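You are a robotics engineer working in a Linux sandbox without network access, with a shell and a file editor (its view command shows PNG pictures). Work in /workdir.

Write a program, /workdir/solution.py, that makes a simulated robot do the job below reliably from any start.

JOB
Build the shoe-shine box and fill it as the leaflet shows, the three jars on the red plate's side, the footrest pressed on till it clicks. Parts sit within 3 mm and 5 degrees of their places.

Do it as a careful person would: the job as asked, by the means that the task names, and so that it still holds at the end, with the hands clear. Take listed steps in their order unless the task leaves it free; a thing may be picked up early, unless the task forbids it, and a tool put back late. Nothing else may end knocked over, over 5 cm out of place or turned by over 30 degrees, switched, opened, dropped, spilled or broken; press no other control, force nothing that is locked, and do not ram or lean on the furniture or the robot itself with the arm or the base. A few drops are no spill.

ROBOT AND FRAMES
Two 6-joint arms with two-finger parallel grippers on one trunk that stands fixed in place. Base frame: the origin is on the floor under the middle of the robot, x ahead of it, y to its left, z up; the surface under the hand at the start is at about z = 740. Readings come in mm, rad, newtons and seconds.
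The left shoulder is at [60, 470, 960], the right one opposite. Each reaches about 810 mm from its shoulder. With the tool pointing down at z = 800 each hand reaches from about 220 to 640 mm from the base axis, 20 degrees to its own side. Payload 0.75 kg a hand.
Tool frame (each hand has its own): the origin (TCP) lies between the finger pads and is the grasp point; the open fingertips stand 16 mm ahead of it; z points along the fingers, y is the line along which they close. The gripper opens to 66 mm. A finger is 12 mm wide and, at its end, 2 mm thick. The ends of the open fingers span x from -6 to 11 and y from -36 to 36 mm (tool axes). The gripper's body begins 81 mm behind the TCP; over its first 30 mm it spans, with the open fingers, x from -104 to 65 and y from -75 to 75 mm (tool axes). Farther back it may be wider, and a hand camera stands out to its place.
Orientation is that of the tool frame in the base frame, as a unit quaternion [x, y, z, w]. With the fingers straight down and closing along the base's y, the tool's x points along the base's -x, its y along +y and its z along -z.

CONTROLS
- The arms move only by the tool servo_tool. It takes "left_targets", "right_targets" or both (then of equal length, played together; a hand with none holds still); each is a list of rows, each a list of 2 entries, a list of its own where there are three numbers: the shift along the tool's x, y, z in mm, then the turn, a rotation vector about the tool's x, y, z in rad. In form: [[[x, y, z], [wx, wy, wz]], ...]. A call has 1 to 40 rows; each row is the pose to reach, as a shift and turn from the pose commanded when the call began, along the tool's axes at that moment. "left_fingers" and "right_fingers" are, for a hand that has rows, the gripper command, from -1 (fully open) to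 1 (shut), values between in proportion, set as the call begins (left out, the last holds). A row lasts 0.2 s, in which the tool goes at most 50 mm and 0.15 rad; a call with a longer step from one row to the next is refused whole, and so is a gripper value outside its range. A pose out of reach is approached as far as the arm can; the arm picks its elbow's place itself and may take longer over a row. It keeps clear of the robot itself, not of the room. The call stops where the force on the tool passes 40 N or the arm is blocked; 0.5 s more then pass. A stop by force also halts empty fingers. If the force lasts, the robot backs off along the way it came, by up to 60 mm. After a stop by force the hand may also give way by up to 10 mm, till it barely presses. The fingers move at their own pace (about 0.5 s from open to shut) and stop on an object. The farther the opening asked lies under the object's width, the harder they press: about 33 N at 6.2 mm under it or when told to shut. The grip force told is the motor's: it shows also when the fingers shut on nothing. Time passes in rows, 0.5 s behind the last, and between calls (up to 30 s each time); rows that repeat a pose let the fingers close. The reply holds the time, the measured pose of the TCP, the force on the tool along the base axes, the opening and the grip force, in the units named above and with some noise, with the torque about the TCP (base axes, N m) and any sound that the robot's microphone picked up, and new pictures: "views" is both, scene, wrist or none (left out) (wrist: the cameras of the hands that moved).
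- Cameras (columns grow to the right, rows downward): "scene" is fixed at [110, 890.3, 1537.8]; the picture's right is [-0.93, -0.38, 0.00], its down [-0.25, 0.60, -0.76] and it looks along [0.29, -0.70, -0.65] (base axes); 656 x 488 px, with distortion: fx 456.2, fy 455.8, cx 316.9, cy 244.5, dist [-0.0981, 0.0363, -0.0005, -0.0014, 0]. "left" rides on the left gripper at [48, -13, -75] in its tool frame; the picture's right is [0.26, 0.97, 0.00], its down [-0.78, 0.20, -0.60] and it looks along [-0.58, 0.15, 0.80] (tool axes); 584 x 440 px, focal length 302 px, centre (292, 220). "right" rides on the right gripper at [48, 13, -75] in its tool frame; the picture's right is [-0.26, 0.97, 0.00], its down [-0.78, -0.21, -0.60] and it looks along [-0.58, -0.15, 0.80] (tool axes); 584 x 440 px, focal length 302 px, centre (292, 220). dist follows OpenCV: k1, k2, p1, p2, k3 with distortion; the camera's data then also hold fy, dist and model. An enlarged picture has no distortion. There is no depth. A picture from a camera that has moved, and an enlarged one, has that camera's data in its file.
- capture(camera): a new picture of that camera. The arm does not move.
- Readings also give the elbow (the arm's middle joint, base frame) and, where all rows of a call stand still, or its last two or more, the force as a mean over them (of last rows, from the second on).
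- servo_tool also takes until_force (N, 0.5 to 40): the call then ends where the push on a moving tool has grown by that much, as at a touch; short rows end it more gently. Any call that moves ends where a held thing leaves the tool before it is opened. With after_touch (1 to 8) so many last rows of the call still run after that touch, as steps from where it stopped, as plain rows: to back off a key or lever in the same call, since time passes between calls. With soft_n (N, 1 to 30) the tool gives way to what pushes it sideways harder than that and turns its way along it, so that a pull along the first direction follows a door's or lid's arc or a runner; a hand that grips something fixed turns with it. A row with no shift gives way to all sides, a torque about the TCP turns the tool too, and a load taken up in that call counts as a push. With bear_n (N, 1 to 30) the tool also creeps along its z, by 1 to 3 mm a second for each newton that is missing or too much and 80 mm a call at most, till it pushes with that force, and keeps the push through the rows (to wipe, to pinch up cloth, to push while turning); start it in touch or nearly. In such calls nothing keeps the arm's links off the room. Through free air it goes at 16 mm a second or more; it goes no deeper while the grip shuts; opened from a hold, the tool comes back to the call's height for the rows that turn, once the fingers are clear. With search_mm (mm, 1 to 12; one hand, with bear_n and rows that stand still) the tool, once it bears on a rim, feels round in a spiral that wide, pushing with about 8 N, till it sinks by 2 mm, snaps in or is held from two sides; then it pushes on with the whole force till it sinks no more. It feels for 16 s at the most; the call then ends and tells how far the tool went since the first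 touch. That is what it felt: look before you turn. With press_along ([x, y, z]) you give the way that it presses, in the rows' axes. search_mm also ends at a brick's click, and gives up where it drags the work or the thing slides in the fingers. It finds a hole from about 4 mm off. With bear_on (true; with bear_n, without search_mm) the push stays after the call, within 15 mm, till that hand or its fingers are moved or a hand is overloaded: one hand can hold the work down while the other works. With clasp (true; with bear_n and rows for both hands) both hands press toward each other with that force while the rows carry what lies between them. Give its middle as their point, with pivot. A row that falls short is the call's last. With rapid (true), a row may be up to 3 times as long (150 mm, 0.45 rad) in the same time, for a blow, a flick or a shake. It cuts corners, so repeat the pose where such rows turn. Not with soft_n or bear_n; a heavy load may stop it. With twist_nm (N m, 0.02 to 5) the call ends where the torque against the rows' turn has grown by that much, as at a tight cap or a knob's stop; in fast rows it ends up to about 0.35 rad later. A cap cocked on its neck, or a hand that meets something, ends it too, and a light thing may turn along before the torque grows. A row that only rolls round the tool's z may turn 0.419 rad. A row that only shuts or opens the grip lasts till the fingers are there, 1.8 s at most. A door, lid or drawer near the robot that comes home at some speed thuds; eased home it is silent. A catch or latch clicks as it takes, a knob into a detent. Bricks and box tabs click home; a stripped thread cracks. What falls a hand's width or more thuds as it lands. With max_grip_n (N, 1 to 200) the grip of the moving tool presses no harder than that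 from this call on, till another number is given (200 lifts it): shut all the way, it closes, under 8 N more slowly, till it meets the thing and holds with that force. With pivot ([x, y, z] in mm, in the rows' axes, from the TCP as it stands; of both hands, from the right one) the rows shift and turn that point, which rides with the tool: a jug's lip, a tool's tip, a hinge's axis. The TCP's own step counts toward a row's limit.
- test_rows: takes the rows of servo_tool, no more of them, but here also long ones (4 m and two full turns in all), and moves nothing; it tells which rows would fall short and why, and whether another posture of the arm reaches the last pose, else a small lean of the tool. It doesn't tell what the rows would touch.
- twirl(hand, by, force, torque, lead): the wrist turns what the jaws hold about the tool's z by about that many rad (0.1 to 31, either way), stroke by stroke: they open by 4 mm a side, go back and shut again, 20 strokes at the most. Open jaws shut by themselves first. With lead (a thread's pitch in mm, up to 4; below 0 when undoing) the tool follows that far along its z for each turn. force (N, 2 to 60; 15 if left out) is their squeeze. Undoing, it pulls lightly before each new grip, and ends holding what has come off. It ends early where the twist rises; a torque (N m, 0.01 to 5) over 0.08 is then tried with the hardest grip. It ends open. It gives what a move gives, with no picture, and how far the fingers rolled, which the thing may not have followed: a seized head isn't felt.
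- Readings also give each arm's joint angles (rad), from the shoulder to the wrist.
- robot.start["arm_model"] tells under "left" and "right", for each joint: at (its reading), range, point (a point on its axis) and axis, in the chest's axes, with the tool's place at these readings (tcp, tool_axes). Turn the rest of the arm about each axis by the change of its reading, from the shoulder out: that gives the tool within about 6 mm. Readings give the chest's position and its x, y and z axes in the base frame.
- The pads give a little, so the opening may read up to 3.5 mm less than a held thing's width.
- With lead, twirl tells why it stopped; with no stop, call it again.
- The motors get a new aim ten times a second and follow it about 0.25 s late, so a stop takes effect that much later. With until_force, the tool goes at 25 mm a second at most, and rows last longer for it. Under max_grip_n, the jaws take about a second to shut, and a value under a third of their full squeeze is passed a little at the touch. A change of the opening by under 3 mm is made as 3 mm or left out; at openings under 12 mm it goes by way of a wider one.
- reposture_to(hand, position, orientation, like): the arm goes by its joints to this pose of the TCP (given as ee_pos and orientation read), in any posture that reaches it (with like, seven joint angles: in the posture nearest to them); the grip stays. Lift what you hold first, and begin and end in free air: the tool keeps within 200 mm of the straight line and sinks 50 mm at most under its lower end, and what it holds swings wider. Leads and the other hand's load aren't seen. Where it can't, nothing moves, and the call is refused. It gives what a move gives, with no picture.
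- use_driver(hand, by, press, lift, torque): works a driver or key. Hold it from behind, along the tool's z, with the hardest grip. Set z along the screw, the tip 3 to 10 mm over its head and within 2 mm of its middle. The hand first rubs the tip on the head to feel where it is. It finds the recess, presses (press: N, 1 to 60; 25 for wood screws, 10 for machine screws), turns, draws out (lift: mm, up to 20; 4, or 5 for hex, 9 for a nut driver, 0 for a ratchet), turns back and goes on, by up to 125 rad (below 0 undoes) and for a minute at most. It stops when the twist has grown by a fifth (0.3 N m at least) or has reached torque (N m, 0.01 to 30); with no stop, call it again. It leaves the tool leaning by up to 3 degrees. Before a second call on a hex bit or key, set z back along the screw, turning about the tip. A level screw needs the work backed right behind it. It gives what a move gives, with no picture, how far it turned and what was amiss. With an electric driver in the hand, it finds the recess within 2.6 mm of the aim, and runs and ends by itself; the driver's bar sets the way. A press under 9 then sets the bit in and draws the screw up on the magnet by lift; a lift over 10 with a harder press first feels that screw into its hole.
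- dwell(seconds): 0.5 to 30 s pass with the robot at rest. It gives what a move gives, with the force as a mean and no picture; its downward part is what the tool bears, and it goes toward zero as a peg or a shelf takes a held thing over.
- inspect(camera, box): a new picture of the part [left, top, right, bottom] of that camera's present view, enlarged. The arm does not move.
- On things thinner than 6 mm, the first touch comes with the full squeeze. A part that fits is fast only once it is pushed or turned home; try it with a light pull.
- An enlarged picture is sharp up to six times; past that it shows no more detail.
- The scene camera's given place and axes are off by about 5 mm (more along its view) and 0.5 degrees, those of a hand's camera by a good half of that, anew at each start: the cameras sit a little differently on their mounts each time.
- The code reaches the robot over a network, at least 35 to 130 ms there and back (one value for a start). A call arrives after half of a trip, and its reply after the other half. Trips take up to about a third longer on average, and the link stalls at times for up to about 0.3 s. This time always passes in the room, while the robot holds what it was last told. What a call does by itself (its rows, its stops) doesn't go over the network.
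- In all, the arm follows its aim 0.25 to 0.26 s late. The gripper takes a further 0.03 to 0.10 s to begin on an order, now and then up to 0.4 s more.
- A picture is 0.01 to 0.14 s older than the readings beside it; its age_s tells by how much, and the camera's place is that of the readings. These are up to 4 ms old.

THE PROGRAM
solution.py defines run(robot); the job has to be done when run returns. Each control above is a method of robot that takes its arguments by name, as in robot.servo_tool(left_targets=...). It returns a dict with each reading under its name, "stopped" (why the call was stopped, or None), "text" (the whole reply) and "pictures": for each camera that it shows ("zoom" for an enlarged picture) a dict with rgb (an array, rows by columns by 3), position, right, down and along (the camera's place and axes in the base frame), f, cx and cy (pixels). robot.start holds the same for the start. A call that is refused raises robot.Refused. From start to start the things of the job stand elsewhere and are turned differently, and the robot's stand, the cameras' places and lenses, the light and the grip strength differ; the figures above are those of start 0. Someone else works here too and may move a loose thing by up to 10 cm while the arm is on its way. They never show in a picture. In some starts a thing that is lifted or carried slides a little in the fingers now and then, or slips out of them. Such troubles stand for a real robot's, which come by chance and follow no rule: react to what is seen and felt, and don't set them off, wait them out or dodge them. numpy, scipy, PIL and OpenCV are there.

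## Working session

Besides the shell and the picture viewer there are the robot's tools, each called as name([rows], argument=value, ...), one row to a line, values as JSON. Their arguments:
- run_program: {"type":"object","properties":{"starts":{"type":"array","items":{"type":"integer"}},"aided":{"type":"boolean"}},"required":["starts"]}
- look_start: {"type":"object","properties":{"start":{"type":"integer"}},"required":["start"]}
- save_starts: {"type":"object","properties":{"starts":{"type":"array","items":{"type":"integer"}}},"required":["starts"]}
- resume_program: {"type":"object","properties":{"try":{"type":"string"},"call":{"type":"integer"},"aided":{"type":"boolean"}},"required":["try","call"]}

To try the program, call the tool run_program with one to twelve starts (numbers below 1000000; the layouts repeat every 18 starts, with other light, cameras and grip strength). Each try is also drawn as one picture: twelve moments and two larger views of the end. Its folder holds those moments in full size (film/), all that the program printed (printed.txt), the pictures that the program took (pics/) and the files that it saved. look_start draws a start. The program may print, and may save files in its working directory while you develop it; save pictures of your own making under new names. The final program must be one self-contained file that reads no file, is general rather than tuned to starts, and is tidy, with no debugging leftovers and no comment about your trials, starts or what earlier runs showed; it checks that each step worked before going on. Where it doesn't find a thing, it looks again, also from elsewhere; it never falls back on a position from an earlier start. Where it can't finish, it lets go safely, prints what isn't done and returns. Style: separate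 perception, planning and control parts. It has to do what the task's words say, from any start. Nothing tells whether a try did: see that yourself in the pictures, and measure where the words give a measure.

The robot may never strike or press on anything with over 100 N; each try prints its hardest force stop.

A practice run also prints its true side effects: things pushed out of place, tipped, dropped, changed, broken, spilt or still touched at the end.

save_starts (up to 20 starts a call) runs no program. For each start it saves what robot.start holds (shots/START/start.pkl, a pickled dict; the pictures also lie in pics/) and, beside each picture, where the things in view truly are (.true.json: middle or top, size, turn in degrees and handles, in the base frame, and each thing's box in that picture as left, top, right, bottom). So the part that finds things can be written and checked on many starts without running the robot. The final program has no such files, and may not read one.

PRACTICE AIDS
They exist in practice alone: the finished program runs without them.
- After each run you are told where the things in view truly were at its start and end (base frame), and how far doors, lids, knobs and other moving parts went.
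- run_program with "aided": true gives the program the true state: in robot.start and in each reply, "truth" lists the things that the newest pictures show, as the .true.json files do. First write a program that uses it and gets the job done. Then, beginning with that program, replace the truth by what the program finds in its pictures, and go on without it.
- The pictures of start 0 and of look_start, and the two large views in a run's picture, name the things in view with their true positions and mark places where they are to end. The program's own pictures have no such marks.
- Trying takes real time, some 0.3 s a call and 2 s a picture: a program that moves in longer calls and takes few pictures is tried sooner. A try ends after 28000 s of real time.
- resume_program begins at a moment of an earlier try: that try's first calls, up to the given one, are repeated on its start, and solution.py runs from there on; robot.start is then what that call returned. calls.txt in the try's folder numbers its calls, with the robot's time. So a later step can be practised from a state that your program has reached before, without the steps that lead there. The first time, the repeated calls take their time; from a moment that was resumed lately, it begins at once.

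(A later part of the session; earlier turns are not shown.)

```bash
cd /workdir; cat src/d_belief.py src/e_vision.py src/f_search.py
```

```text
# ======================================================================================
# Perception: what is known, and how well
# ======================================================================================

class Belief:
    """A Kalman filter over the small errors of all frames: arms, cameras and things."""

    def __init__(self):
        self.P = np.zeros((0, 0))
        self.slots = {}

    def add(self, frame, deviations):
        """Begins anew with a frame, whose errors have these standard deviations."""
        if frame not in self.slots:
            self.slots[frame] = slice(len(self.P), len(self.P) + len(deviations))
            self.P = np.pad(self.P, (0, len(deviations)))
        self.fade(frame, 0.0, deviations)

    def begin(self, frame, covariance):
        self.add(frame, np.zeros(6))
        self.P[self.slots[frame], self.slots[frame]] = covariance

    def remove(self, frame):
        gone = self.slots.pop(frame)
        self.P = np.delete(np.delete(self.P, gone, 0), gone, 1)
        size = gone.stop - gone.start
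        self.slots = {f: s if s.start < gone.start else slice(s.start - size, s.stop - size)
                      for f, s in self.slots.items()}

    def save(self):
        return self.P.copy(), {frame: dict(vars(frame)) for frame in self.slots}

    def restore(self, saved):
        self.P = saved[0].copy()
        for frame, state in saved[1].items():
            vars(frame).update(state)

    def fade(self, frame, kept, deviations):
        """Keeps a share of a frame's errors and adds fresh ones."""
        slot = self.slots[frame]
        scale = np.ones(len(self.P))
        scale[slot] = kept
        self.P *= np.outer(scale, scale)
        self.P[slot, slot] += np.diag(np.square(deviations))

    def loosen(self, frame, covariance):
        """Allows for an unknown small move of a frame."""
        self.P[self.slots[frame], self.slots[frame]] += covariance

    def jacobian(self, frame, reference=None):
        """How the errors move `frame` against `reference`, in the frame's own axes."""
        J = np.zeros((6, len(self.P)))
        chain, other = frame.chain(), reference.chain() if reference else []
        for link in chain + other:
            if link in self.slots and (link in chain) != (link in other):
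                J[:, self.slots[link]] = link.motions() * (1 if link in chain else -1)
        return adjoint(inverse(frame.world())) @ J

    def doubt(self, frame, reference=None):
        J = self.jacobian(frame, reference)
        return J @ self.P @ J.T

    def attach(self, frame, parent):
        J = self.jacobian(frame, parent)
        change = np.eye(len(self.P))
        change[self.slots[frame]] = J
        self.P = change @ self.P @ change.T
        frame.attach(parent)

    def turn(self, frame, change):
        """Gives a frame other axes, without moving what is known of its errors."""
        slot = self.slots[frame]
        self.P[slot] = adjoint(inverse(change)) @ self.P[slot]
        self.P[:, slot] = self.P[:, slot] @ adjoint(inverse(change)).T
        frame.T = frame.T @ change

    def update(self, frame, reference, measured, information, pull=0.0):
        """Takes in a measurement of `frame` in `reference`, given by its information matrix and
        its gradient `pull` at the pose `measured`."""
        made = np.zeros(len(self.P))
        for _ in range(2):
            J = self.jacobian(frame, reference)
            gain = self.P @ J.T @ np.linalg.inv(np.eye(6) + information @ J @ self.P @ J.T)
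            lack = untwist(inverse(frame.world()) @ reference.world() @ measured)
            step = gain @ (information @ (lack + J @ made) + pull) - made
            for link, slot in self.slots.items():
                link.correct(step[slot])
            made += step
        self.P -= gain @ information @ J @ self.P
        self.P = (self.P + self.P.T) / 2


# ======================================================================================
# Perception: pictures, colours and edges
# ======================================================================================

def ramp(x, zero, one):
    return np.clip((x - zero) / (one - zero), 0, 1)


def colour_share(colour, tint):
    """How well tints (log RGB, less the table's) go with a named colour, from 0 to 1."""
    red, yellow, light = tint[..., 0] - tint[..., 1], tint[..., 1] - tint[..., 2], tint.max(-1)
    if colour == "tan":
        return ramp(yellow, 0.08, 0.16) * ramp(red, 0.0, 0.06) * ramp(yellow - 1.2 * red, -0.04, 0.04)
    if colour == "walnut":
        return (ramp(red, 0.04, 0.12) * ramp(red, 0.48, 0.40) * ramp(yellow, -0.08, 0.0)
                * ramp(yellow - 1.2 * red, 0.04, -0.04))
    if colour == "brown":
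        return ramp(red, 0.35, 0.43) * ramp(red, 0.8, 0.68) * ramp(yellow, 0.06, 0.16)
    if colour == "red":
        return ramp(red, 0.5, 0.75) * ramp(yellow, 0.4, 0.25)
    if colour == "green":
        return ramp(red, -0.08, -0.2) * ramp(yellow, -0.12, -0.02)
    if colour == "blue":
        return ramp(red, -0.15, -0.3) * ramp(yellow, -0.2, -0.35)
    if colour == "black":
        return ramp(light, -0.35, -0.7) * ramp(np.abs(red), 0.28, 0.18) * ramp(yellow - red / 3, 0.14, 0.04)
    return ramp(np.hypot(red, yellow), 0.2, 0.12) * ramp(light, -0.15, 0.35)


def table_tint(pictures):
    """The log RGB of the commonest light grey in these pictures."""
    tints = np.vstack([np.log(p.smooth[::4, ::4].reshape(-1, 3) + 8) for p in pictures])
    tints = tints[tints[:, 1] > np.log(70)]
    hues, centre = np.diff(tints, axis=1), vec(0.12, -0.04)
    for radius in (0.16, 0.1, 0.07, 0.05, 0.05):
        near = norm(hues - centre, 1) < radius
        if near.any():
            centre = np.median(hues[near], axis=0)
    return np.median(tints[norm(hues - centre, 1).argsort()[:len(hues) // 6]], axis=0).astype(np.float32)


class Camera(Frame):
    def __init__(self, T, parent):
        super().__init__(T, parent)
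        self.grey = np.log(np.float32([118, 133, 128]))


class View:
    """A camera with its lens, and the robot's own parts that may screen things from it."""

    def __init__(self, camera, screens, focal=FOCAL, centre=PICTURE_SIZE / 2, size=PICTURE_SIZE):
        self.camera, self.screens = camera, screens
        self.focal, self.centre, self.size = focal, centre - 0.5, size

    def project(self, points):
        """Pixels and depths of points in the base frame."""
        local = apply(inverse(self.camera.world()), points)
        depth = np.maximum(local[..., 2], 1e-3)
        return local[..., :2] / depth[..., None] * self.focal + self.centre, depth

    def holds(self, pixels, border=4):
        return ((pixels > border) & (pixels < self.size - 1 - border)).all(-1)

    def touches(self, body):
        """Whether some of a body may lie in the view."""
        middle = apply(inverse(self.camera.world()) @ body.world(), body.shape.middle)
        slopes = np.r_[-self.centre, self.size - self.centre] / self.focal
        beyond = (np.tile(middle[:2], 2) - slopes * middle[2]) * (-1, -1, 1, 1) / np.hypot(1, slopes)
        return beyond.max() < body.shape.radius

    def frame(self, points):
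        """The part of the view to enlarge for some points, or None if the whole does as well."""
        pixels, depth = self.project(points)
        pixels = pixels[self.holds(pixels) & (depth > 15)]
        if not len(pixels):
            return None
        share = max(0.25, ((np.ptp(pixels, axis=0) + 50 * self.focal / depth.mean()) / self.size).max())
        half = share * self.size / 2
        middle = np.clip((pixels.min(0) + pixels.max(0)) / 2, half, self.size - half)
        return np.r_[middle - half, middle + half].round().astype(int).tolist() if share < 0.75 else None

    def shows(self, points, blockers, but=None):
        """Which of the points are in sight."""
        pixels, depth = self.project(points)
        seen = self.holds(pixels) & (depth > 15)
        seen[seen] = ~hidden(points[seen], self.camera.world()[:3, 3],
                             [b for b in blockers + self.screens if b is not but])
        return seen


class Picture(View):
    def __init__(self, data, camera, screens):
        self.smooth = cv2.GaussianBlur(np.asarray(data["rgb"], np.float32), (0, 0), 0.7)
        self.grain = 0.3 + 2.0 * float(np.median(np.abs(np.diff(self.smooth[::3], axis=1))))
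        super().__init__(camera, screens, data["f"], vec(data["cx"], data["cy"]), vec(*self.smooth.shape[1::-1]))
        self.relight(camera.grey)

    def keep(self, belief):
        """Cuts the picture loose from the moving camera, so that it can be used later on."""
        still = Camera(np.eye(4), self.camera)
        belief.add(still, np.zeros(6))
        belief.attach(still, None)
        self.camera = still
        self.screens = [Body(b.kind, inverse(still.world()) @ b.world(), still) for b in self.screens]

    def beside(self, bodies):
        """1 where the picture shows none of the bodies, else 0."""
        pixels = np.stack(np.meshgrid(*(np.arange(1.5, n, 4) for n in self.size)), -1)
        rays = np.dstack([(pixels - self.centre) / self.focal, np.ones(pixels.shape[:2])])
        T = self.camera.world()
        covered = hidden(apply(T, 1000 * rays.reshape(-1, 3)), T[:3, 3], bodies, 0.1)
        free = cv2.erode(np.uint8(~covered).reshape(rays.shape[:2]), np.ones((3, 3), np.uint8))
        return cv2.resize(free, self.smooth.shape[1::-1], interpolation=cv2.INTER_NEAREST)

    def unscreened(self):
        return self.beside(self.screens)

    def sample(self, pixels):
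        pixels = pixels.astype(np.float32)
        return cv2.remap(self.smooth, pixels[..., 0], pixels[..., 1], cv2.INTER_CUBIC,
                         borderMode=cv2.BORDER_REPLICATE).clip(0, None)

    def relight(self, grey):
        """Takes the table's usual tint in this camera, and allows for this picture's exposure."""
        tints = np.log(self.smooth[::4, ::4].reshape(-1, 3) + 8) - grey
        table = tints[(norm(np.diff(tints), 1) < 0.06) & (np.abs(tints[:, 1]) < 0.45), 1]
        self.grey = grey + np.float32(np.median(table) if len(table) > 0.1 * len(tints) else 0)

    def tint(self, rgb):
        return np.log(rgb + 8) - self.grey


def hidden(points, eye, blockers, depth=1.5):
    """Which points have one of the blockers between them and the eye."""
    result = np.zeros(len(points), bool)
    rays = points - eye
    for body in blockers:
        T = body.world()
        middle = apply(T, body.shape.middle) - eye
        along = np.clip(rays @ middle / (rays * rays).sum(1), 0, 1)
        near = np.flatnonzero(~result & (norm(along[:, None] * rays - middle, 1) < body.shape.radius))
        if len(near):
            back = inverse(T)
            result[near] = body.shape.crossing(apply(back, points[near]), apply(back, eye)) > depth
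    return result


class Edges:
    """Samples along the edges of a body that a picture should show, and how they would shift
    in it with a move of the body's `carrier`."""

    def __init__(self, picture, body, blockers, carrier):
        self.picture, self.colour = picture, body.kind.colour
        T, camera = body.world(), picture.camera.world()
        eye = apply(inverse(T), camera[:3, 3])
        points, tangents, outward, edge = body.shape.contour(eye)
        pixels, depth = picture.project(apply(T, points))
        along = (picture.project(apply(T, points + 0.1 * tangents))[0] - pixels) * 10
        length = norm(along, 1)
        length *= picture.holds(pixels) & (depth > 15) & (length > 0.25 * picture.focal / depth)
        density = 1.2 / np.sqrt(np.bincount(edge, length)[edge] + 10)
        k = np.flatnonzero(np.diff(np.floor(np.cumsum(length * density) + 0.5), prepend=0))
        k = k[body.shape.crossing(points[k] + 0.05 * outward[k], eye) < 0.3]
        k = k[picture.shows(apply(T, points[k]), blockers, body)]

        self.points, self.pixels, self.edge, self.scale = points[k], pixels[k], edge[k], picture.focal / depth[k]
        self.along = unit(along[k])
        across = self.along[:, ::-1] * (-1, 1)
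        ray = (self.pixels - picture.centre) / picture.focal
        slope = np.c_[across, -(across * ray).sum(1)] * self.scale[:, None] @ camera[:3, :3].T @ T[:3, :3]
        sign = np.where((slope * outward[k]).sum(1, keepdims=True) < 0, -1, 1)
        self.across = sign * across
        self.J = sign * np.c_[slope, np.cross(self.points, slope)] @ adjoint(inverse(T) @ carrier.world())
        self.bias = 0.2 ** 2 + ((0.12 if carrier is body else 0.25) * self.scale) ** 2

    def __len__(self):
        return len(self.edge)

    def promise(self):
        """The information about the body's pose that these edges would give."""
        weight = 1 / (np.bincount(self.edge)[self.edge] * self.bias + 0.5 ** 2)
        return self.J.T @ (self.J * weight[:, None])

    def crowded(self):
        """Which samples have another edge so close beside them that the two blur into one."""
        apart = self.pixels[:, None] - self.pixels
        return ((np.abs((apart * self.across).sum(2)) < 2.5) & (np.abs((apart * self.along).sum(2)) < 10)
                & (np.abs(self.across @ self.across.T) > 0.95) & (self.edge[:, None] != self.edge)).any(1)

    def steps(self, reach, shifts=0.0):
        """Offsets across each sample, every half pixel, and how clear a step of colour lies there."""
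        pad = 6
        offsets = np.arange(-2 * reach - pad - 1, 2 * reach + pad + 2) / 2
        line = self.pixels[:, None] + np.add.outer(shifts, offsets)[..., None] * self.across[:, None]
        rgb = sum(self.picture.sample(line + t * self.along[:, None]) for t in (-1.5, 0, 1.5)) / 3
        slope = norm(rgb[:, 2:] - rgb[:, :-2], 2)
        before, peak, after = (slope[:, pad + k:slope.shape[1] - pad + k] for k in (-1, 0, 1))
        rise = peak - 0.6 * np.minimum(slope[:, :-2 * pad], slope[:, 2 * pad:])
        inside = rgb[:, pad - 3:-pad - 5]
        faint = self.picture.grain + 0.012 * inside.mean(2)
        clear = ramp(rise / faint, 0.7, 2.5) * (0.7 + 0.3 * ramp(rise / faint, 2.5, 10))
        clear *= (peak > before) & (peak >= after)
        clear *= 0.3 + 0.7 * np.sqrt(colour_share(self.colour, self.picture.tint(inside)))
        return offsets[pad + 1:-pad - 1] + 0.25 * (before - after) / np.minimum(before - 2 * peak + after, -1e-6), clear

    def nearest(self, reach, shifts):
        """The offset of the likeliest step near each shifted sample, and its weight."""
        offsets, clear = self.steps(reach, shifts)
        best = (clear * np.exp(-0.5 * (offsets / (0.5 * reach)) ** 2)).argmax(1)
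        rows = np.arange(len(self))
        return offsets[rows, best].clip(-reach, reach), clear[rows, best]


def consensus(J, clear, reach, rng):
    """The unit-normal errors x at which most samples, shifted by J x pixels, meet a step."""
    x = rng.normal(size=(1500, J.shape[1])) * 1.2
< truncated lines 313-377 >
...ear[some], reach, np.random.default_rng(0)))
        return (5, 3, 2) if reach > 12 else (3, 2)

    def _refine(self, reach):
        moved = self._trace()
        if not self.count:
            return
        J, scale = self._gather(lambda edges: edges.J), self._gather(lambda edges: edges.scale)
        reach = int(reach * max(1, np.median(scale) / 3))
        offsets, clear = self._gather(lambda edges: np.c_[edges.nearest(reach, edges.J @ moved)]).T
        noise = self._gather(lambda edges: 0.35 + 0.6 * edges.crowded)
        labels = np.concatenate([edges.edge + 10000 * n for n, edges in enumerate(self.edges)])
        member = (labels == np.unique(labels)[:, None]).astype(float)
        bias = member @ self._gather(lambda edges: edges.bias) / member.sum(1)
        A, step = np.c_[J, offsets], np.zeros(6)
        for width in np.geomspace(reach, 1.0, 4):
            misfit = (offsets - J @ self.root @ step) / np.maximum(width, 2 * np.sqrt(bias @ member))
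            weight = clear / (1 + misfit ** 2) ** 2 / noise ** 2
            sums = (member * weight) @ A
            normal = A.T @ (A * weight[:, None]) - sums.T @ (sums / (member @ weight + 1 / bias)[:, None])
            step = np.linalg.solve(self.root.T @ normal[:6, :6] @ self.root + np.eye(6),
                                   self.root.T @ normal[:6, 6] - self.x)
        self.fits = clear * np.exp(-0.5 * misfit ** 2)
        self.support = float(self.fits.mean())
        self.information = normal[:6, :6]
        self.pull = normal[:6, 6] - self.information @ self.root @ step
        self._move(self.x + step)


# ======================================================================================
# Perception: finding things
# ======================================================================================

TABLE_AREA = (vec(230, -640), vec(860, 700))


def resting(kind, turn, height):
    """The pose of a thing that is turned so and rests at that height, centred on the origin."""
    corners = np.vstack(kind.shape.corners) @ turn.T
    middle = turn @ kind.shape.middle
    return pose(turn, (-middle[0], -middle[1], height - corners[:, 2].min()))


def level_doubt(T, across, up, tilt, yaw):
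    """The covariance, in its own axes, of a thing that may be off so much in the room's axes."""
    root = np.kron(np.eye(2), T[:3, :3].T) * spread(across, across, up, tilt, tilt, yaw)
    return root @ root.T


class Chart:
    """How strongly a colour shows, taking many pictures together, in the space over the table."""

    CELL = 3.0

    def __init__(self, colour, pictures, known, area):
        self.pictures, self.low = pictures, area[0]
        self.size = tuple(((area[1] - area[0]) / self.CELL).astype(int))
        explained = [body for body in known if body.kind.colour == colour]
        self.shares = [np.uint8(255 * colour_share(colour, p.tint(p.smooth))) * p.unscreened * p.beside(explained)
                       for p in pictures]

    def layer(self, z):
        total, weights = np.zeros((2, *self.size[::-1]), np.float32)
        plane = np.array([[self.CELL, 0, self.low[0]], [0, self.CELL, self.low[1]], [0, 0, z], [0, 0, 1]])
        for p, share in zip(self.pictures, self.shares):
            H = np.c_[np.eye(3, 2) * p.focal, np.r_[p.centre, 1]] @ inverse(p.camera.world())[:3] @ plane
            depth = H[2, 0] * np.arange(self.size[0]) + H[2, 1] * np.arange(self.size[1])[:, None] + H[2, 2]
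            weight = np.float32((depth > 30) * (250 / np.maximum(depth, 200)) ** 3)
            for sums, image in ((total, share), (weights, p.unscreened)):
                sums += weight * cv2.warpPerspective(image, H, self.size, flags=cv2.WARP_INVERSE_MAP)
        return total / 255 / (weights + 0.03)

    def _stencils(self, kind, rest):
        """For some heights, the chart's layer and a stencil: positive in the thing, negative round it."""
        half = int((kind.shape.radius + 14) / self.CELL)
        x, y = np.meshgrid(*[np.arange(-half, half + 1) * self.CELL] * 2)
        stencils = []
        for z in np.quantile(apply(rest, kind.shape.spots)[:, 2], (0.25, 0.6, 0.93)):
            points = apply(inverse(rest), np.c_[x.ravel(), y.ravel(), np.full(x.size, z)])
            distance = kind.shape.distance(points).reshape(x.shape)
            inside, outside = distance < 1, (distance > 4) & (distance < 14)
            stencils.append((self.layer(z), np.float32(inside / (inside.sum() + 1) - 0.7 * outside / outside.sum())))
        return half, stencils

    def peaks(self, kind, rest):
        """The poses, turned and shifted from `rest`, at which the colours suggest such a thing."""
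        half, stencils = self._stencils(kind, rest)
        period = 2 * np.pi / (max(len(kind.same), len(kind.alike)) if rest[2, 2] > 0.9 else 1)
        best, yaws = np.zeros((2, *self.size[::-1]), np.float32)
        for yaw in np.linspace(0, period, int(period * kind.shape.radius / 9) + 1, endpoint=False):
            turn = cv2.getRotationMatrix2D((half, half), -yaw / RAD, 1)
            score = sum(cv2.filter2D(layer, -1, cv2.warpAffine(s, turn, s.shape), borderType=cv2.BORDER_CONSTANT)
                        for layer, s in stencils) / len(stencils)
            yaws[score > best] = yaw
            best = np.maximum(best, score)
        rows, columns = np.nonzero((best == cv2.dilate(best, np.ones((9, 9), np.uint8))) & (best > 0.1))
        order = np.argsort(-best[rows, columns])[:60]
        return [upright(*(self.low + self.CELL * vec(c, r)), 0, yaws[r, c]) @ rest
                for r, c in zip(rows[order], columns[order])]


def in_sight(body, picture, blockers):
    """The pixels of those of a body's spots that the picture shows, and their share of all."""
    points = apply(body.world(), body.shape.spots)
    seen = picture.shows(points, blockers, body)
    return picture.project(points[seen])[0], seen.mean()


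def best_pictures(body, pictures, blockers, count):
    """The pictures that show most of a body, and largest."""
    worth = [in_sight(body, p, blockers)[1] ** 1.5 * p.focal / max(p.project(body.world()[:3, 3])[1], 150)
             for p in pictures]
    return [pictures[k] for k in np.argsort(worth)[::-1][:count] if worth[k] > 0.1]


def colour_fill(body, picture, blockers):
    """The share of a body, as far as it is in sight, that shows its colour."""
    pixels, share = in_sight(body, picture, blockers)
    return float(colour_share(body.kind.colour, picture.tint(picture.sample(pixels[None]))).mean()) if share else 0.0


def overlap(a, b):
    """The share of the body a that lies inside the body b."""
    return float((b.shape.distance(apply(inverse(b.world()) @ a.world(), a.shape.spots)) < 1).mean())


class Guess:
    """A thing that may be there, fitted to the pictures that show it best."""

    def __init__(self, belief, kind, T, doubt, pictures, blockers):
        self.body = body = Body(kind, T)
        self.pictures = best_pictures(body, pictures, blockers, 4)
        fit = fill = count = 0
        for picture in self.pictures:
            through = adjoint(inverse(body.T) @ picture.camera.world())
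            both = doubt + through @ belief.doubt(picture.camera) @ through.T + 1e-9 * np.eye(6)
            match = Match(body, picture, both, blockers)
            fit += match.support * match.count - 0.5 * match.strain ** 2
            fill += match.count * colour_fill(Body(kind, match.T), picture, blockers)
            count += match.count
            if match.support > 0.4:
                body.T = body.T @ twist(doubt @ np.linalg.solve(both, untwist(inverse(body.T) @ match.T)))
                doubt = doubt - doubt @ np.linalg.solve(np.eye(6) + match.information @ both, match.information) @ doubt
        self.support, self.fill = fit / (count + 10), fill / (count + 1)
        self.score = self.support * (0.5 + 0.5 * self.fill)


class Scene:
    """The things on the table, as far as they are known."""

    def __init__(self, belief):
        self.belief, self.floor = belief, Body(FLOOR)
        self.things, self.footprints = [self.floor], np.zeros((0, 2))
        belief.add(self.floor, np.zeros(6))

    def all(self, kind):
        return [body for body in self.things if body.kind is kind]

    def on_table(self, points):
        """Which points lie among the places where things have stood, and so over the table."""
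        edges = ConvexHull(np.r_[self.footprints, apply(self.floor.T, FLOOR.shape.spots)[:, :2]]).equations
        return (points[..., :2] @ edges[:, :2].T + edges[:, 2]).max(-1) < 8

    def see(self, body, picture, least=0.45, slack=None):
        """Fits a body to a picture and, if it fits well, takes that in. Gives the match, or None.

        `slack` is the covariance of a move that the body may have made unnoticed. Such a move is
        believed only if clearly more of the body's edges fit after it.
        """
        doubt = self.belief.doubt(body, picture.camera)
        match, moved = Match(body, picture, doubt, self.things), False
        if slack is not None and match.count >= 20 and (match.support < 0.62 or match.strain > 3.5):
            other = Match(body, picture, doubt + slack, self.things)
            worth = [m.support * match.count - 0.3 * m.strain ** 2 for m in (match, other)]
            moved = other.count >= 20 and worth[1] > worth[0] + 4 + 0.06 * match.count
            match = other if moved else match
        if match.support < least or match.count < 12 or match.strain > 6:
            return None
        if moved:
            self.belief.loosen(body, slack)
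        measured = inverse(picture.camera.world()) @ match.T
        self.belief.update(body, picture.camera, measured, match.information, match.pull)
        return match

    def check_turn(self, body, picture):
        """Turns a body to the one of its look-alike turns that fits best; tells whether it stayed."""
        doubt = self.belief.doubt(body, picture.camera) + leeway(0.5, 0.5, 0.5, 0.5, 0.5, 0.5)
        turns = pose(rot_z(body.kind.alike))
        matches = [Match(body, picture, doubt, self.things, body.world() @ turn) for turn in turns]
        best = np.argmax([m.support + 0.03 * (k == 0) for k, m in enumerate(matches)])
        self.belief.turn(body, turns[best])
        return best == 0

    def forget(self, body):
        self.things.remove(body)
        self.belief.remove(body)

    def take(self, guess, doubt):
        """Adds a guessed thing to the scene."""
        body = guess.body
        self.things.append(body)
        self.footprints = np.r_[self.footprints, apply(body.T, body.shape.spots)[:, :2]]
        self.belief.begin(body, doubt)
        for picture in guess.pictures:
            self.see(body, picture)
        return body

    def locate_floor(self, picture):
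        """Puts the floor where a picture shows it best, turned about as it was."""
        others = [body for body in self.things if self.floor not in body.chain()]
        places = Chart(FLOOR.colour, [picture], others, TABLE_AREA).peaks(FLOOR, upright(0, 0, TABLE_Z + 20))[:4]
        doubt = leeway(12, 12, 0.1, 0.1, 0.1, 4)
        guesses = [Guess(self.belief, FLOOR, T, doubt, [picture], others) for T in places]
        if guesses:
            T = max(guesses, key=lambda guess: guess.score).body.T
            self.floor.T = min(T @ pose(rot_z(HALVES)), key=lambda turned: norm(turned - self.floor.T))
            self.belief.begin(self.floor, doubt)

    def vacant(self, body):
        return all(max(overlap(body, other), overlap(other, body)) < 0.25 for other in self.things)

    def choose(self, kind, count, places, pictures, doubts, least=0.3):
        """Adds the `count` things of a kind that fit the pictures best, starting from `places`."""
        guesses = [Guess(self.belief, kind, T, level_doubt(T, *doubts), pictures, self.things)
                   for place in places for T in place @ pose(rot_z(kind.alike))]
        chosen = []
        for guess in sorted(guesses, key=lambda g: -g.score):
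            if len(chosen) < count and guess.score > least and self.vacant(guess.body):
                chosen.append(self.take(guess, level_doubt(guess.body.T, *doubts)))
        return chosen

    def find(self, kind, count, pictures, rests, area=TABLE_AREA, least=0.3):
        """Looks for things of a kind wherever the chart's colours suggest one."""
        chart, places = Chart(kind.colour, pictures, self.things, area), []
        for rest in rests:
            places += itertools.islice((T for T in chart.peaks(kind, rest) if self.vacant(Body(kind, T))), count + 3)
        slack = 25.0 if kind is LEAFLET else 4 + kind.shape.radius / 25
        doubts = slack, 2.0 if kind is POST else 0.7, 0.1, slack / kind.shape.radius / RAD
        return self.choose(kind, count, places, pictures, doubts, least)

    def find_in_rack(self, kind, count, pictures):
        """Looks for boards in the rack's other slots, beside those that are known."""
        boards = [body.world() for body in self.things if body.kind in BOARDS and tilt_of(body.world()) < 0.2]
        places = []
        for T in [board @ shift(y=slot * RACK_PITCH) for board in boards for slot in (-2, -1, 1, 2)]:
            if all(norm(T[:3, 3] - other[:3, 3]) > RACK_PITCH / 2 for other in places + boards):
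                places.append(T)
        return self.choose(kind, count, places, pictures, (2.0, 0.5, 0.5, 0.7))

    def missing(self, wanted):
        """How many of the wanted things (kind: number) are not known."""
        return {kind: number - len(self.all(kind)) for kind, number in wanted.items() if len(self.all(kind)) < number}

    def find_missing(self, wanted, pictures, area=TABLE_AREA, fallen=False):
        """Looks for the missing things; `fallen` ones may lie any way up, also on the box's floor."""
        for kind, number in self.missing(wanted).items():
            if kind in BOARDS:
                number -= len(self.find_in_rack(kind, number, pictures))
            if number:
                self.find(kind, number, pictures, rests_of(kind, fallen), area)

    def review(self, pictures):
        """Forgets the loose things that these pictures should show and do not."""
        for body in [body for body in self.things if body.parent is None and body.kind in NEEDED]:
            telling = [p for p in best_pictures(body, pictures, self.things, 3) if in_sight(body, p, self.things)[1] > 0.6]
            slack = level_doubt(body.T, 4, 0.3, 0.3, 4)
            if len(telling) > 1 and not any([self.see(body, picture, 0.35, slack) for picture in telling]):
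                self.forget(body)


def rests_of(kind, fallen=False):
    """How a thing may stand or lie on the table."""
    if not fallen:
        turns = [np.eye(3), rot_y(np.pi / 2)][:1 + (kind is POST)]
        return [resting(kind, turn, TABLE_Z + RACK_BASE * (kind in BOARDS)) for turn in turns]
    turns = [np.eye(3), rot_x(np.pi / 2)]
    return [resting(kind, turn, TABLE_Z + height) for turn in turns for height in (0, 20)]
```

```bash
cd /workdir; sed -n 215,290p src/e_vision.py; cat src/g_grasps.py src/h_planning.py
```

```text
        return offsets[rows, best].clip(-reach, reach), clear[rows, best]


def consensus(J, clear, reach, rng):
    """The unit-normal errors x at which most samples, shifted by J x pixels, meet a step."""
    x = rng.normal(size=(1500, J.shape[1])) * 1.2
    x[0] = 0
    rows = np.arange(len(J)) * (clear.shape[1] + 2)
    worth = min(1.0, 60 / len(J))
    shape = np.linalg.inv(np.linalg.cholesky(J.T @ J / len(J) + np.eye(J.shape[1]) * reach ** 2 / 200))
    for width in np.geomspace(max(reach / 7, 1.0), 0.7, 5):
        radius = int(4 * width)
        padded = np.pad(clear, ((0, 0), (radius, radius)))
        score = np.max([padded[:, k:k + clear.shape[1]] * np.exp(-0.5 * ((k - radius) / (2 * width)) ** 2)
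                        for k in range(2 * radius + 1)], axis=0)
        score = np.pad(score, ((0, 0), (1, 1))).ravel().astype(np.float32)
        columns = (2 * (x @ J.T + reach) + 1.5).clip(0, clear.shape[1] + 1).astype(int)
        order = np.argsort(0.5 * (x * x).sum(1) - worth * score[rows + columns].sum(1))
        best = x[order[:40]]
        x = np.repeat(best, 20, axis=0) + rng.normal(size=(800, J.shape[1])) @ shape * (0.5 * width)
        x[:40] = best
    return best[0]


class Match:
    """The pose at which the edges of a body, and of what rides on it, fit a picture best."""

    def __init__(self, body, picture, doubt, things, start=None):
        self.body, self.picture, self.things = body, picture, things
        self.start = self.T = body.world() if start is None else start
        self.information, self.pull = np.zeros((6, 6)), np.zeros(6)
        self.support, self.count, self.strain = 0.0, 0, 0.0
        values, vectors = np.linalg.eigh(doubt)
        self.root = vectors * np.sqrt(values.clip(1e-12, None))
        self.x, self.edges, self.traced = np.zeros(6), [], None
        for reach in self._search():
            self._refine(reach)

    def _trace(self):
        """Finds the edges anew if the body has moved much; gives how far it has moved since."""
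        if self.traced is not None:
            moved = untwist(inverse(self.traced) @ self.T)
            if norm(moved[:3]) + norm(moved[3:]) * self.body.shape.radius < 1.5:
                return moved
        kept, self.traced = self.body.T, self.T
        self.body.put(self.T)
        members = [self.body] + [b for b in self.things if b.parent is self.body]
        found = [Edges(self.picture, b, self.things, self.body) for b in members if self.picture.touches(b)]
        self.body.T = kept
        self.edges = [edges for edges in found if len(edges)]
        self.count = sum(map(len, self.edges))
        return np.zeros(6)

    def _gather(self, what):
        return np.concatenate([what(edges) for edges in self.edges])

    def _move(self, x):
        self.x, self.strain = x, float(norm(x))
        self.T = self.start @ twist(self.root @ x)

    def _search(self):
        self._trace()
        if self.count < 6:
            return ()
        J = self._gather(lambda edges: edges.J) @ self.root
        reach = int(min(3 * np.percentile(norm(J, 1), 90) + 2, 70))
        if reach <= 3:
            return 3, 2
        some = slice(None, None, 1 + self.count // 220)
        clear = self._gather(lambda edges: edges.steps(reach)[1])
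        self._move(consensus(J[some], clear[some], reach, np.random.default_rng(0)))
        return (5, 3, 2) if reach > 12 else (3, 2)

    def _refine(self, reach):
        moved = self._trace()
        if not self.count:


# ======================================================================================
# Planning: where things belong, and how they can be held
# ======================================================================================

FITS = {POST: (None, 7.0, 12.0), LONG_PANEL: (POST, 114.0, WALL), SHORT_PANEL: (POST, 67.0, WALL),
        DIVIDER: (LONG_PANEL, 74.5, WALL), HANDLE: (SHORT_PANEL, 121.5, WALL), RAIL: (POST, POST_Y, 12.0),
        FOOTREST: (HANDLE, 28.0, 11.0)}


class Goal:
    """A place in the box, in the floor's frame.

    A part meets its mates at two mouths along its x, and goes into them by `rise` mm.
    """

    def __init__(self, kind, x, y, z, yaw=0):
        self.kind, self.T, self.body = kind, upright(x, y, z, yaw * RAD), None
        self.mate, self.span, self.rise = FITS.get(kind, (None, 20.0, WALL))
        self.ends = vec((-self.span, 0, kind.shape.low[2]), (self.span, 0, kind.shape.low[2]))
        self.mouths = self.ends + self.rise * UP


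def leaflet_steps():
    """The leaflet's steps in their order; within a step the order is free."""
    corners = ((-1, -1), (1, -1), (1, 1), (-1, 1))
    return [
        [Goal(POST, sx * POST_X, sy * POST_Y, 0, 90 * k) for k, (sx, sy) in enumerate(corners)],
        [Goal(LONG_PANEL, 0, s * POST_Y, 0, 90 + 90 * s) for s in (-1, 1)],
        [Goal(SHORT_PANEL, s * POST_X, 0, 0, 90 * s) for s in (-1, 1)],
        [Goal(DIVIDER, s * DIVIDER_X, 0, 0, 90) for s in (-1, 1)],
        [Goal(HANDLE, 0, 0, 0)],
        [Goal(RAIL, s * POST_X, 0, 46, 90) for s in (-1, 1)],
        [Goal(kind, s * ITEM_X, -ITEM_Y, 0) for s, kind in ((0, BROWN_JAR), (-1, BLACK_JAR), (1, WHITE_JAR))],
        [Goal(kind, s * ITEM_X, ITEM_Y, 0) for s, kind in ((0, BRUSH), (-1, BOTTLE), (1, CAN))],
        [Goal(FOOTREST, 0, 0, 124)],
    ]


class Box:
    """The box, as far as it is built."""

    def __init__(self, scene):
        self.scene, self.steps = scene, leaflet_steps()
        self.goals = [goal for step in self.steps for goal in step]

    def loose(self, kind):
        return [body for body in self.scene.all(kind) if all(goal.body is not body for goal in self.goals)]

    def mates(self, goal):
        """The filled goals whose parts take a goal's two ends; none if that is the floor."""
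        filled = [g for g in self.goals if g.kind is goal.mate and g.body is not None]
        return [min(filled, key=lambda g: g.kind.shape.distance(apply(inverse(g.T), [mouth])))
                for mouth in apply(goal.T, goal.mouths) if filled]

    def lean(self, goal):
        """How far each of a goal's mouths is from its place, in its axes, as the mates really stand."""
        off = np.zeros((2, 3))
        for k, mate in enumerate(self.mates(goal)):
            off[k] = apply(inverse(goal.T) @ mate.body.T @ inverse(mate.T) @ goal.T, goal.mouths[k]) - goal.mouths[k]
        return off

    def place(self, goal):
        return self.scene.floor.world() @ goal.T

    def misfit(self, goal, body):
        """How far each end of a body is from its place, in the goal's axes."""
        return apply(inverse(self.place(goal)) @ body.world(), goal.ends) - goal.ends

    def error(self, goal, body):
        """How far a body is from its place, in mm at its middle and in degrees."""
        T = inverse(self.place(goal)) @ body.world()
        angle = tilt_of(T) if goal.kind.round else norm(rot_log(T[:3, :3]))
        return norm(apply(T, body.shape.middle) - body.shape.middle), angle / RAD

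    def fill(self, goal, body):
        """Notes that a body sits at a goal, and so within the play that it has there."""
        play = 5.0 if goal.kind.round else 2.0 if goal.kind is RAIL else 0.35
        deviations = spread(play, play, 0.25, 0.5, 0.3, 90 if goal.kind.round else 57 * play / max(goal.span, 10))
        self.scene.belief.loosen(body, wobble(body, 0.7))
        self.scene.belief.update(body, self.scene.floor, goal.T, np.diag(deviations ** -2.0))
        goal.body = body


class Grasp:
    """A tool pose in a thing's frame, the thing's width there, and how unwelcome that hold is."""

    def __init__(self, T, width, cost=0.0):
        self.T, self.width, self.cost = T, width, cost
        self.opening = min(FULL_GAP, width + 13)


def pinches(point, closing, width, cost=0.0, ahead=0.0, count=24):
    """The grasps that close along an axis on a point, which lies `ahead` of the TCP."""
    y = unit(closing)
    z = unit(np.cross(y, np.cross(-UP, y))) if abs(y[2]) < 0.9 else vec(0, 1, 0)
    square_on = pose(np.c_[np.cross(y, z), y, z], point)
    return [Grasp(square_on @ pose(rot_y(pitch) @ rot_z(roll)) @ pose(p=-FINGER_TIP * ahead / 16), width, cost + ahead / 12)
            for pitch in np.arange(count) * 2 * np.pi / count for roll in HALVES]


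def board_pinches(places, thickness, z=33):
    grasps = []
    for x in places:
        grasps += pinches((x, 0, z), (0, 1, 0), thickness, (x / 55) ** 2, count=48 if abs(x) > 90 else 24)
        grasps += pinches((x, 0, WALL / 2), UP, WALL, 3 + (x / 55) ** 2, 17 - thickness / 2)
    return grasps


def round_pinches(*levels):
    return [grasp for z, width, cost, ahead in levels
            for grasp in pinches((0, 0, z), (0, 1, 0), width, cost, ahead, 48 if ahead > 12 else 24)]


def all_pinches(kind):
    if kind is POST:
        by_pin = [grasp for closing in rot_z(np.arange(8) * np.pi / 8)[:, 0]
                  for grasp in pinches((0, 0, 54), closing, 9, 2.5, 12.5) if grasp.T[2, 2] < -0.3]
        holds = (24, 0, 0), (36, 0.3, 0), (12, 1, 0), (23, 0.5, 8), (39, 0.5, 12)
        return by_pin + [grasp for closing in np.eye(3)[:2] for z, cost, ahead in holds
                         for grasp in pinches((0, 0, z), closing, 28, cost, ahead)]
    if kind is LONG_PANEL:
        return board_pinches((0, -22, 22, -58, 58, -75, 75, -92, 92, -106, 106), 10)
    if kind is SHORT_PANEL:
        return board_pinches((-18, 18, -33, 33, -48, 48), 10)
    if kind is DIVIDER:
        return board_pinches((20, 36, 52), 6)
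    if kind is HANDLE:
        return [grasp for x, z, cost in ((0, 120, 0), (22, 118, 0.2), (45, 114, 0.7), (62, 105, 1.3), (62, 60, 2), (0, 30, 2))
                for grasp in pinches((x, 0, z), (0, 1, 0), 10, cost)] + board_pinches((105,), 10)
    if kind is RAIL:
        return [grasp for x in (0, 25, 50) for ahead in (13, 14.5)
                for grasp in pinches((x, 0, 6), (0, 1, 0), 28, (x / 55) ** 2, ahead)]
    if kind is FOOTREST:
        return [grasp for x, width, cost in ((-18, 39, 0), (-60, 44, 2), (50, 56, 2)) for ahead in (0, 8)
                for grasp in pinches((x, 0, 16), (0, 1, 0), width, cost, ahead)]
    if kind is BOTTLE:
        return round_pinches((93, 24.6, 0, 0), (96, 24.6, 0, 13), (55, 44, 0.5, 0), (30, 44, 1, 0))
    if kind is CAN:
        return round_pinches((85, 43.4, 0, 0), (92, 43.4, 0, 13), (60, 43.4, 0.3, 0), (35, 43.4, 1, 0))
    if kind is BRUSH:
        return round_pinches((68, 30, 0, 6), (68, 30, 0, 13), (71, 29, 1.5, 16), (42, 18, 1, 6), (24, 45, 2, 8))
    return round_pinches((45, 46, 0, 0), (54, 47, 0.3, 0), (55, 47, 0, 13), (22, 46, 1, 0))


@functools.cache
def grasps_of(kind):
    """The grasps of a kind that leave room for the hand; its `same` turns give the others."""
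    grasps = all_pinches(kind)
    poses, openings = np.array([g.T for g in grasps]), np.array([g.opening for g in grasps])
    room = Space([Body(kind)], ()).hand(poses, openings)
    return [grasp for grasp, free in zip(grasps, room) if free > 1.5]


# ======================================================================================
# Planning: room, routes and viewpoints
# ======================================================================================

FIXTURES = [Body(Kind(name, Shape().block(box).done(), "black")) for name, box in (
    ("table", (150, 1000, -900, 900, 600, TABLE_Z)), ("platform", (-200, 190, -800, 800, 600, 826)),
    ("left shoulder", (-20, 135, 395, 545, 600, 1000)), ("right shoulder", (-20, 135, -545, -395, 600, 1000)))]
BACK_OFF = 45.0


@functools.cache
def skin_of(shape, spacing):
    return shape.skin(spacing)


class Space:
    """Tells how far, up to FAR mm, a hand, an arm or a thing is from some obstacles."""

    FAR = 28.0

    def __init__(self, obstacles, fixtures=FIXTURES):
        self.obstacles = [(inverse(body.world()), body.shape) for body in (*obstacles, *fixtures)]

    def shape(self, poses, shape, spacing):
        points = skin_of(shape, spacing)
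        room = np.full(len(poses), self.FAR)
        for back, obstacle in self.obstacles:
            local = back @ poses
            half = (obstacle.high - obstacle.low) / 2 + self.FAR
            reach = np.abs(local[:, :3, :3]) @ (shape.high - shape.middle)
            middles = local[:, :3, :3] @ shape.middle + local[:, :3, 3]
            near = np.flatnonzero((np.abs(middles - obstacle.middle) < half + reach).all(1))
            for some in np.array_split(near, len(near) // 100 + 1) if len(near) else ():
                cloud = apply(local[some], points)
                inside = (np.abs(cloud - obstacle.middle) < half).all(2)
                if inside.any():
                    distances = np.full(inside.shape, self.FAR)
                    distances[inside] = obstacle.distance(cloud[inside])
                    room[some] = np.minimum(room[some], distances.min(1))
        return room

    def hand(self, poses, gap):
        fingers = [self.shape(poses @ shift(y=sign * gap / 2), shape, 6) for sign, shape in FINGER_SHAPES.items()]
        return np.min(fingers + [self.shape(poses, PALM_SHAPE, 12) - 2], axis=0)

    def arm(self, arm, postures):
        """The room of an arm in these postures, with its fingers and its load as they are."""
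        poses = arm.tool.true_pose(postures)
        forearm = joint_frames(arm.side, postures + arm.tool.offsets(postures))[2]
        room = np.minimum(self.hand(poses, arm.gap), self.shape(forearm, FOREARM_SHAPE, 24) - 6)
        if arm.held is not None:
            room = np.minimum(room, self.shape(poses @ arm.held.T, arm.held.shape, 8))
        return room


class Planner:
    def __init__(self, rig, scene):
        self.rig, self.scene = rig, scene
        self.rng = np.random.default_rng(0)

    def standing(self, but=None):
        """The things that are in neither hand."""
        return [b for b in self.scene.things if b is not but and all(b is not arm.held for arm in self.rig.arms)]

    def space(self, arm):
        """All that an arm can run into now."""
        return Space([b for b in self.scene.things if b is not arm.held] + self.rig.other(arm).bodies)

    def route(self, arm, goal, margin=14.0):
        """Postures that lead from the present one to `goal` with room to spare, or None."""
        space, ends = self.space(arm), np.array([arm.q, goal])
        end_room = space.arm(arm, ends)
        raised = arm.tool.readings_for(shift(z=vec(25, 60, 110, 170))[:, None] @ arm.tool.true_pose(ends)).reshape(-1, 6)
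        drawn = arm.tool.readings_for(arm.tool.true_pose(ends) @ shift(z=vec(-30, -80))[:, None]).reshape(-1, 6)
        share = self.rng.uniform(-0.1, 1.1, (70, 1))
        others = ends[0] + share * (ends[1] - ends[0]) + self.rng.normal(size=(70, 6)) * 0.22 - vec(0, 0.35, 0, 0, 0, 0)
        nodes = np.r_[raised, drawn, others]
        nodes = nodes[joint_room(nodes) > 0]
        nodes = np.r_[ends, nodes[space.arm(arm, nodes) > margin]] if len(nodes) else ends
        lengths = norm((nodes[:, None] - nodes) * vec(450, 450, 350, 180, 220, 120), 2) + 10
        checked = set()
        for _ in range(250):
            before = dijkstra(lengths, indices=1, return_predecessors=True)[1]
            if before[0] < 0:
                break
            path = [0]
            while path[-1] != 1:
                path.append(before[path[-1]])
            for i, j in zip(path, path[1:]):
                if (i, j) not in checked:
                    way = np.linspace(0, lengths[i, j], int(lengths[i, j] / 14) + 3)
                    needed = np.full(len(way), margin)
                    for node, gone in ((i, way), (j, way[::-1])):
                        if node < 2:
                            needed = np.minimum(needed, end_room[node] - 1.5 + 0.1 * gone)
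                    if (space.arm(arm, np.linspace(nodes[i], nodes[j], len(way))) < needed).any():
                        lengths[i, j] = lengths[j, i] = 0
                        break
                    checked.add((i, j))
            else:
                return nodes[path[1:]]
        return None

    def hook(self, arm):
        """The tool's pose in the floor's frame with its fingertips in the hole nearest to its shoulder."""
        floor = self.scene.floor.world()
        holes = apply(floor, [(x, y, -6) for x in (-POST_X, POST_X) for y in (-POST_Y, POST_Y)])
        hole = holes[norm(holes - SHOULDER[arm.side], 1).argmin()]
        poses = pose(tool_turn(QUARTERS[:, None] + yaw_of(floor), vec(0, 10) * RAD).reshape(-1, 3, 3), hole) @ pose(p=-FINGER_TIP)
        ease = np.minimum(joint_room(arm.tool.readings_for(poses)), 0.3) - 2 * (1 + poses[:, 2, 2])
        return inverse(floor) @ poses[ease.argmax()]

    def views(self, arm, target, distances, aside=()):
        """Free postures in which an arm's camera looks at a point, and their views."""
        other = self.rig.other(arm)
        turns = tool_turn(np.arange(24)[:, None] * np.pi / 12, vec(-25, -10, 5, 20, 35, 50) * RAD).reshape(-1, 3, 3)
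        rays = unit(vec((0, -0.3, 1), (-0.4, -0.45, 1), (0.4, -0.45, 1), (0, 0.05, 1)))
        targets = apply(arm.camera.T, (vec(*distances)[:, None, None] * rays).reshape(-1, 3))
        postures = arm.tool.readings_for((pose(turns, target)[:, None] @ pose(p=-targets)).reshape(-1, 4, 4))
        postures = self.rng.permutation(postures[joint_room(postures) > 0.08])[:500]
        space = Space([b for b in self.scene.things if b is not arm.held] + list(aside))
        postures = postures[space.arm(arm, postures) > 20][:150]
        views = []
        for T in arm.tool.true_pose(postures):
            own = [Body(b.kind, T @ b.T) for b in (*arm.fingers.values(), arm.held) if b is not None]
            views.append(View(Frame(T @ arm.camera.T), own + list(aside[:len(other.bodies)])))
        return postures, views

    def overviews(self, arm, place, count=4):
        """Some postures, high up, from which an arm's camera sees the table round a place."""
        ground = np.r_[place[:2], TABLE_Z + 22]
        postures, views = self.views(arm, ground, (280, 340, 400))
        points = ground + np.c_[self.rng.normal(size=(80, 2)) * 65, np.zeros(80)]
        sights = [view.shows(points, self.scene.things) / view.project(ground)[1] for view in views]
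        eyes = np.reshape([view.camera.T[:3, 3] for view in views], (-1, 3))
        usable = arm.tool.true_pose(postures)[:, 2, 3] > TABLE_Z + 180
        chosen, wanted = [], np.ones(len(points))
        while usable.any() and len(chosen) < count:
            best = np.argmax(np.where(usable, np.array(sights) @ wanted, -1))
            chosen.append(postures[best])
            wanted[sights[best] > 0] *= 0.4
            usable &= norm(eyes - eyes[best], 1) > 90
        return chosen


class Lookout:
    """Postures for the free hand, each the one from which its camera would add most to what is
    known of how the held thing lies against its `mates`, one at each of the `points`."""

    def __init__(self, planner, holder, mates, points, last):
        self.belief, self.arm, self.swivel = planner.rig.belief, planner.rig.other(holder), swivel(holder.held)
        self.subjects = list(dict.fromkeys([planner.scene.floor, *mates, holder.held]))
        things, self.middle = planner.scene.things, points.mean(0)
        swept = [Body(b.kind, T @ b.T) for T in (last, last @ shift(z=-BACK_OFF)) for b in holder.bodies[:3]]
        postures, views = planner.views(self.arm, self.middle, (130, 175, 240, 330), holder.bodies + swept)
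        near = np.vstack([points + (0, 0, z) for z in (2, 20)])
        blockers = [b for b in things if b not in self.subjects[1:]]
        sight = [view.shows(near, blockers).mean() / view.project(self.middle)[1] ** 0.3 for view in views]
        self.options = [(postures[k], views[k].camera.T[:3, 3], self._information(views[k], things))
                        for k in np.argsort(sight)[::-1][:50]]
        weights = vec(0.55 if holder.held.kind in BOARDS else 1, 1, 0.45)[:, None]
        axes = (last @ holder.held.T)[:3, :3]
        self.tests = np.vstack([weights * self._motion(pose(axes, point), {holder.held: 1, mate: -1})[:3]
                                for mate, point in zip(mates, points)])

    def _motion(self, T, signs):
        """A sum of the subjects' motions at the pose T, by the errors of the subjects and the camera."""
        blocks = [signs.get(b, 0) * adjoint(inverse(T) @ b.world()) for b in self.subjects]
        return np.hstack(blocks + [signs.get(None, 0) * adjoint(inverse(T) @ pose(p=self.middle))])

    def _information(self, view, things):
        motions = [self._motion(b.world(), {b: 1, None: -1}) for b in self.subjects]
        return sum(J.T @ Edges(view, b, things, b).promise() @ J for J, b in zip(motions, self.subjects))

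    def __iter__(self):
        while self.options:
            J = np.vstack([self.belief.jacobian(b, self.subjects[0]) for b in self.subjects])
            P = np.pad(J @ self.belief.P @ J.T, (0, 6))
            P[-12:-6, -12:-6] += self.swivel
            P[-6:, -6:] = leeway(0.5, 0.5, 0.5, 0.12, 0.12, 0.12)

            def doubt(option):
                after = np.linalg.solve(np.eye(len(P)) + P @ option[2], P)
                return np.trace(self.tests @ after @ self.tests.T) * (1 + 0.03 * norm(option[0] - self.arm.q))

            posture, eye, _ = min(self.options, key=doubt)
            self.options = [option for option in self.options if norm(option[1] - eye) > 60]
            yield posture
```

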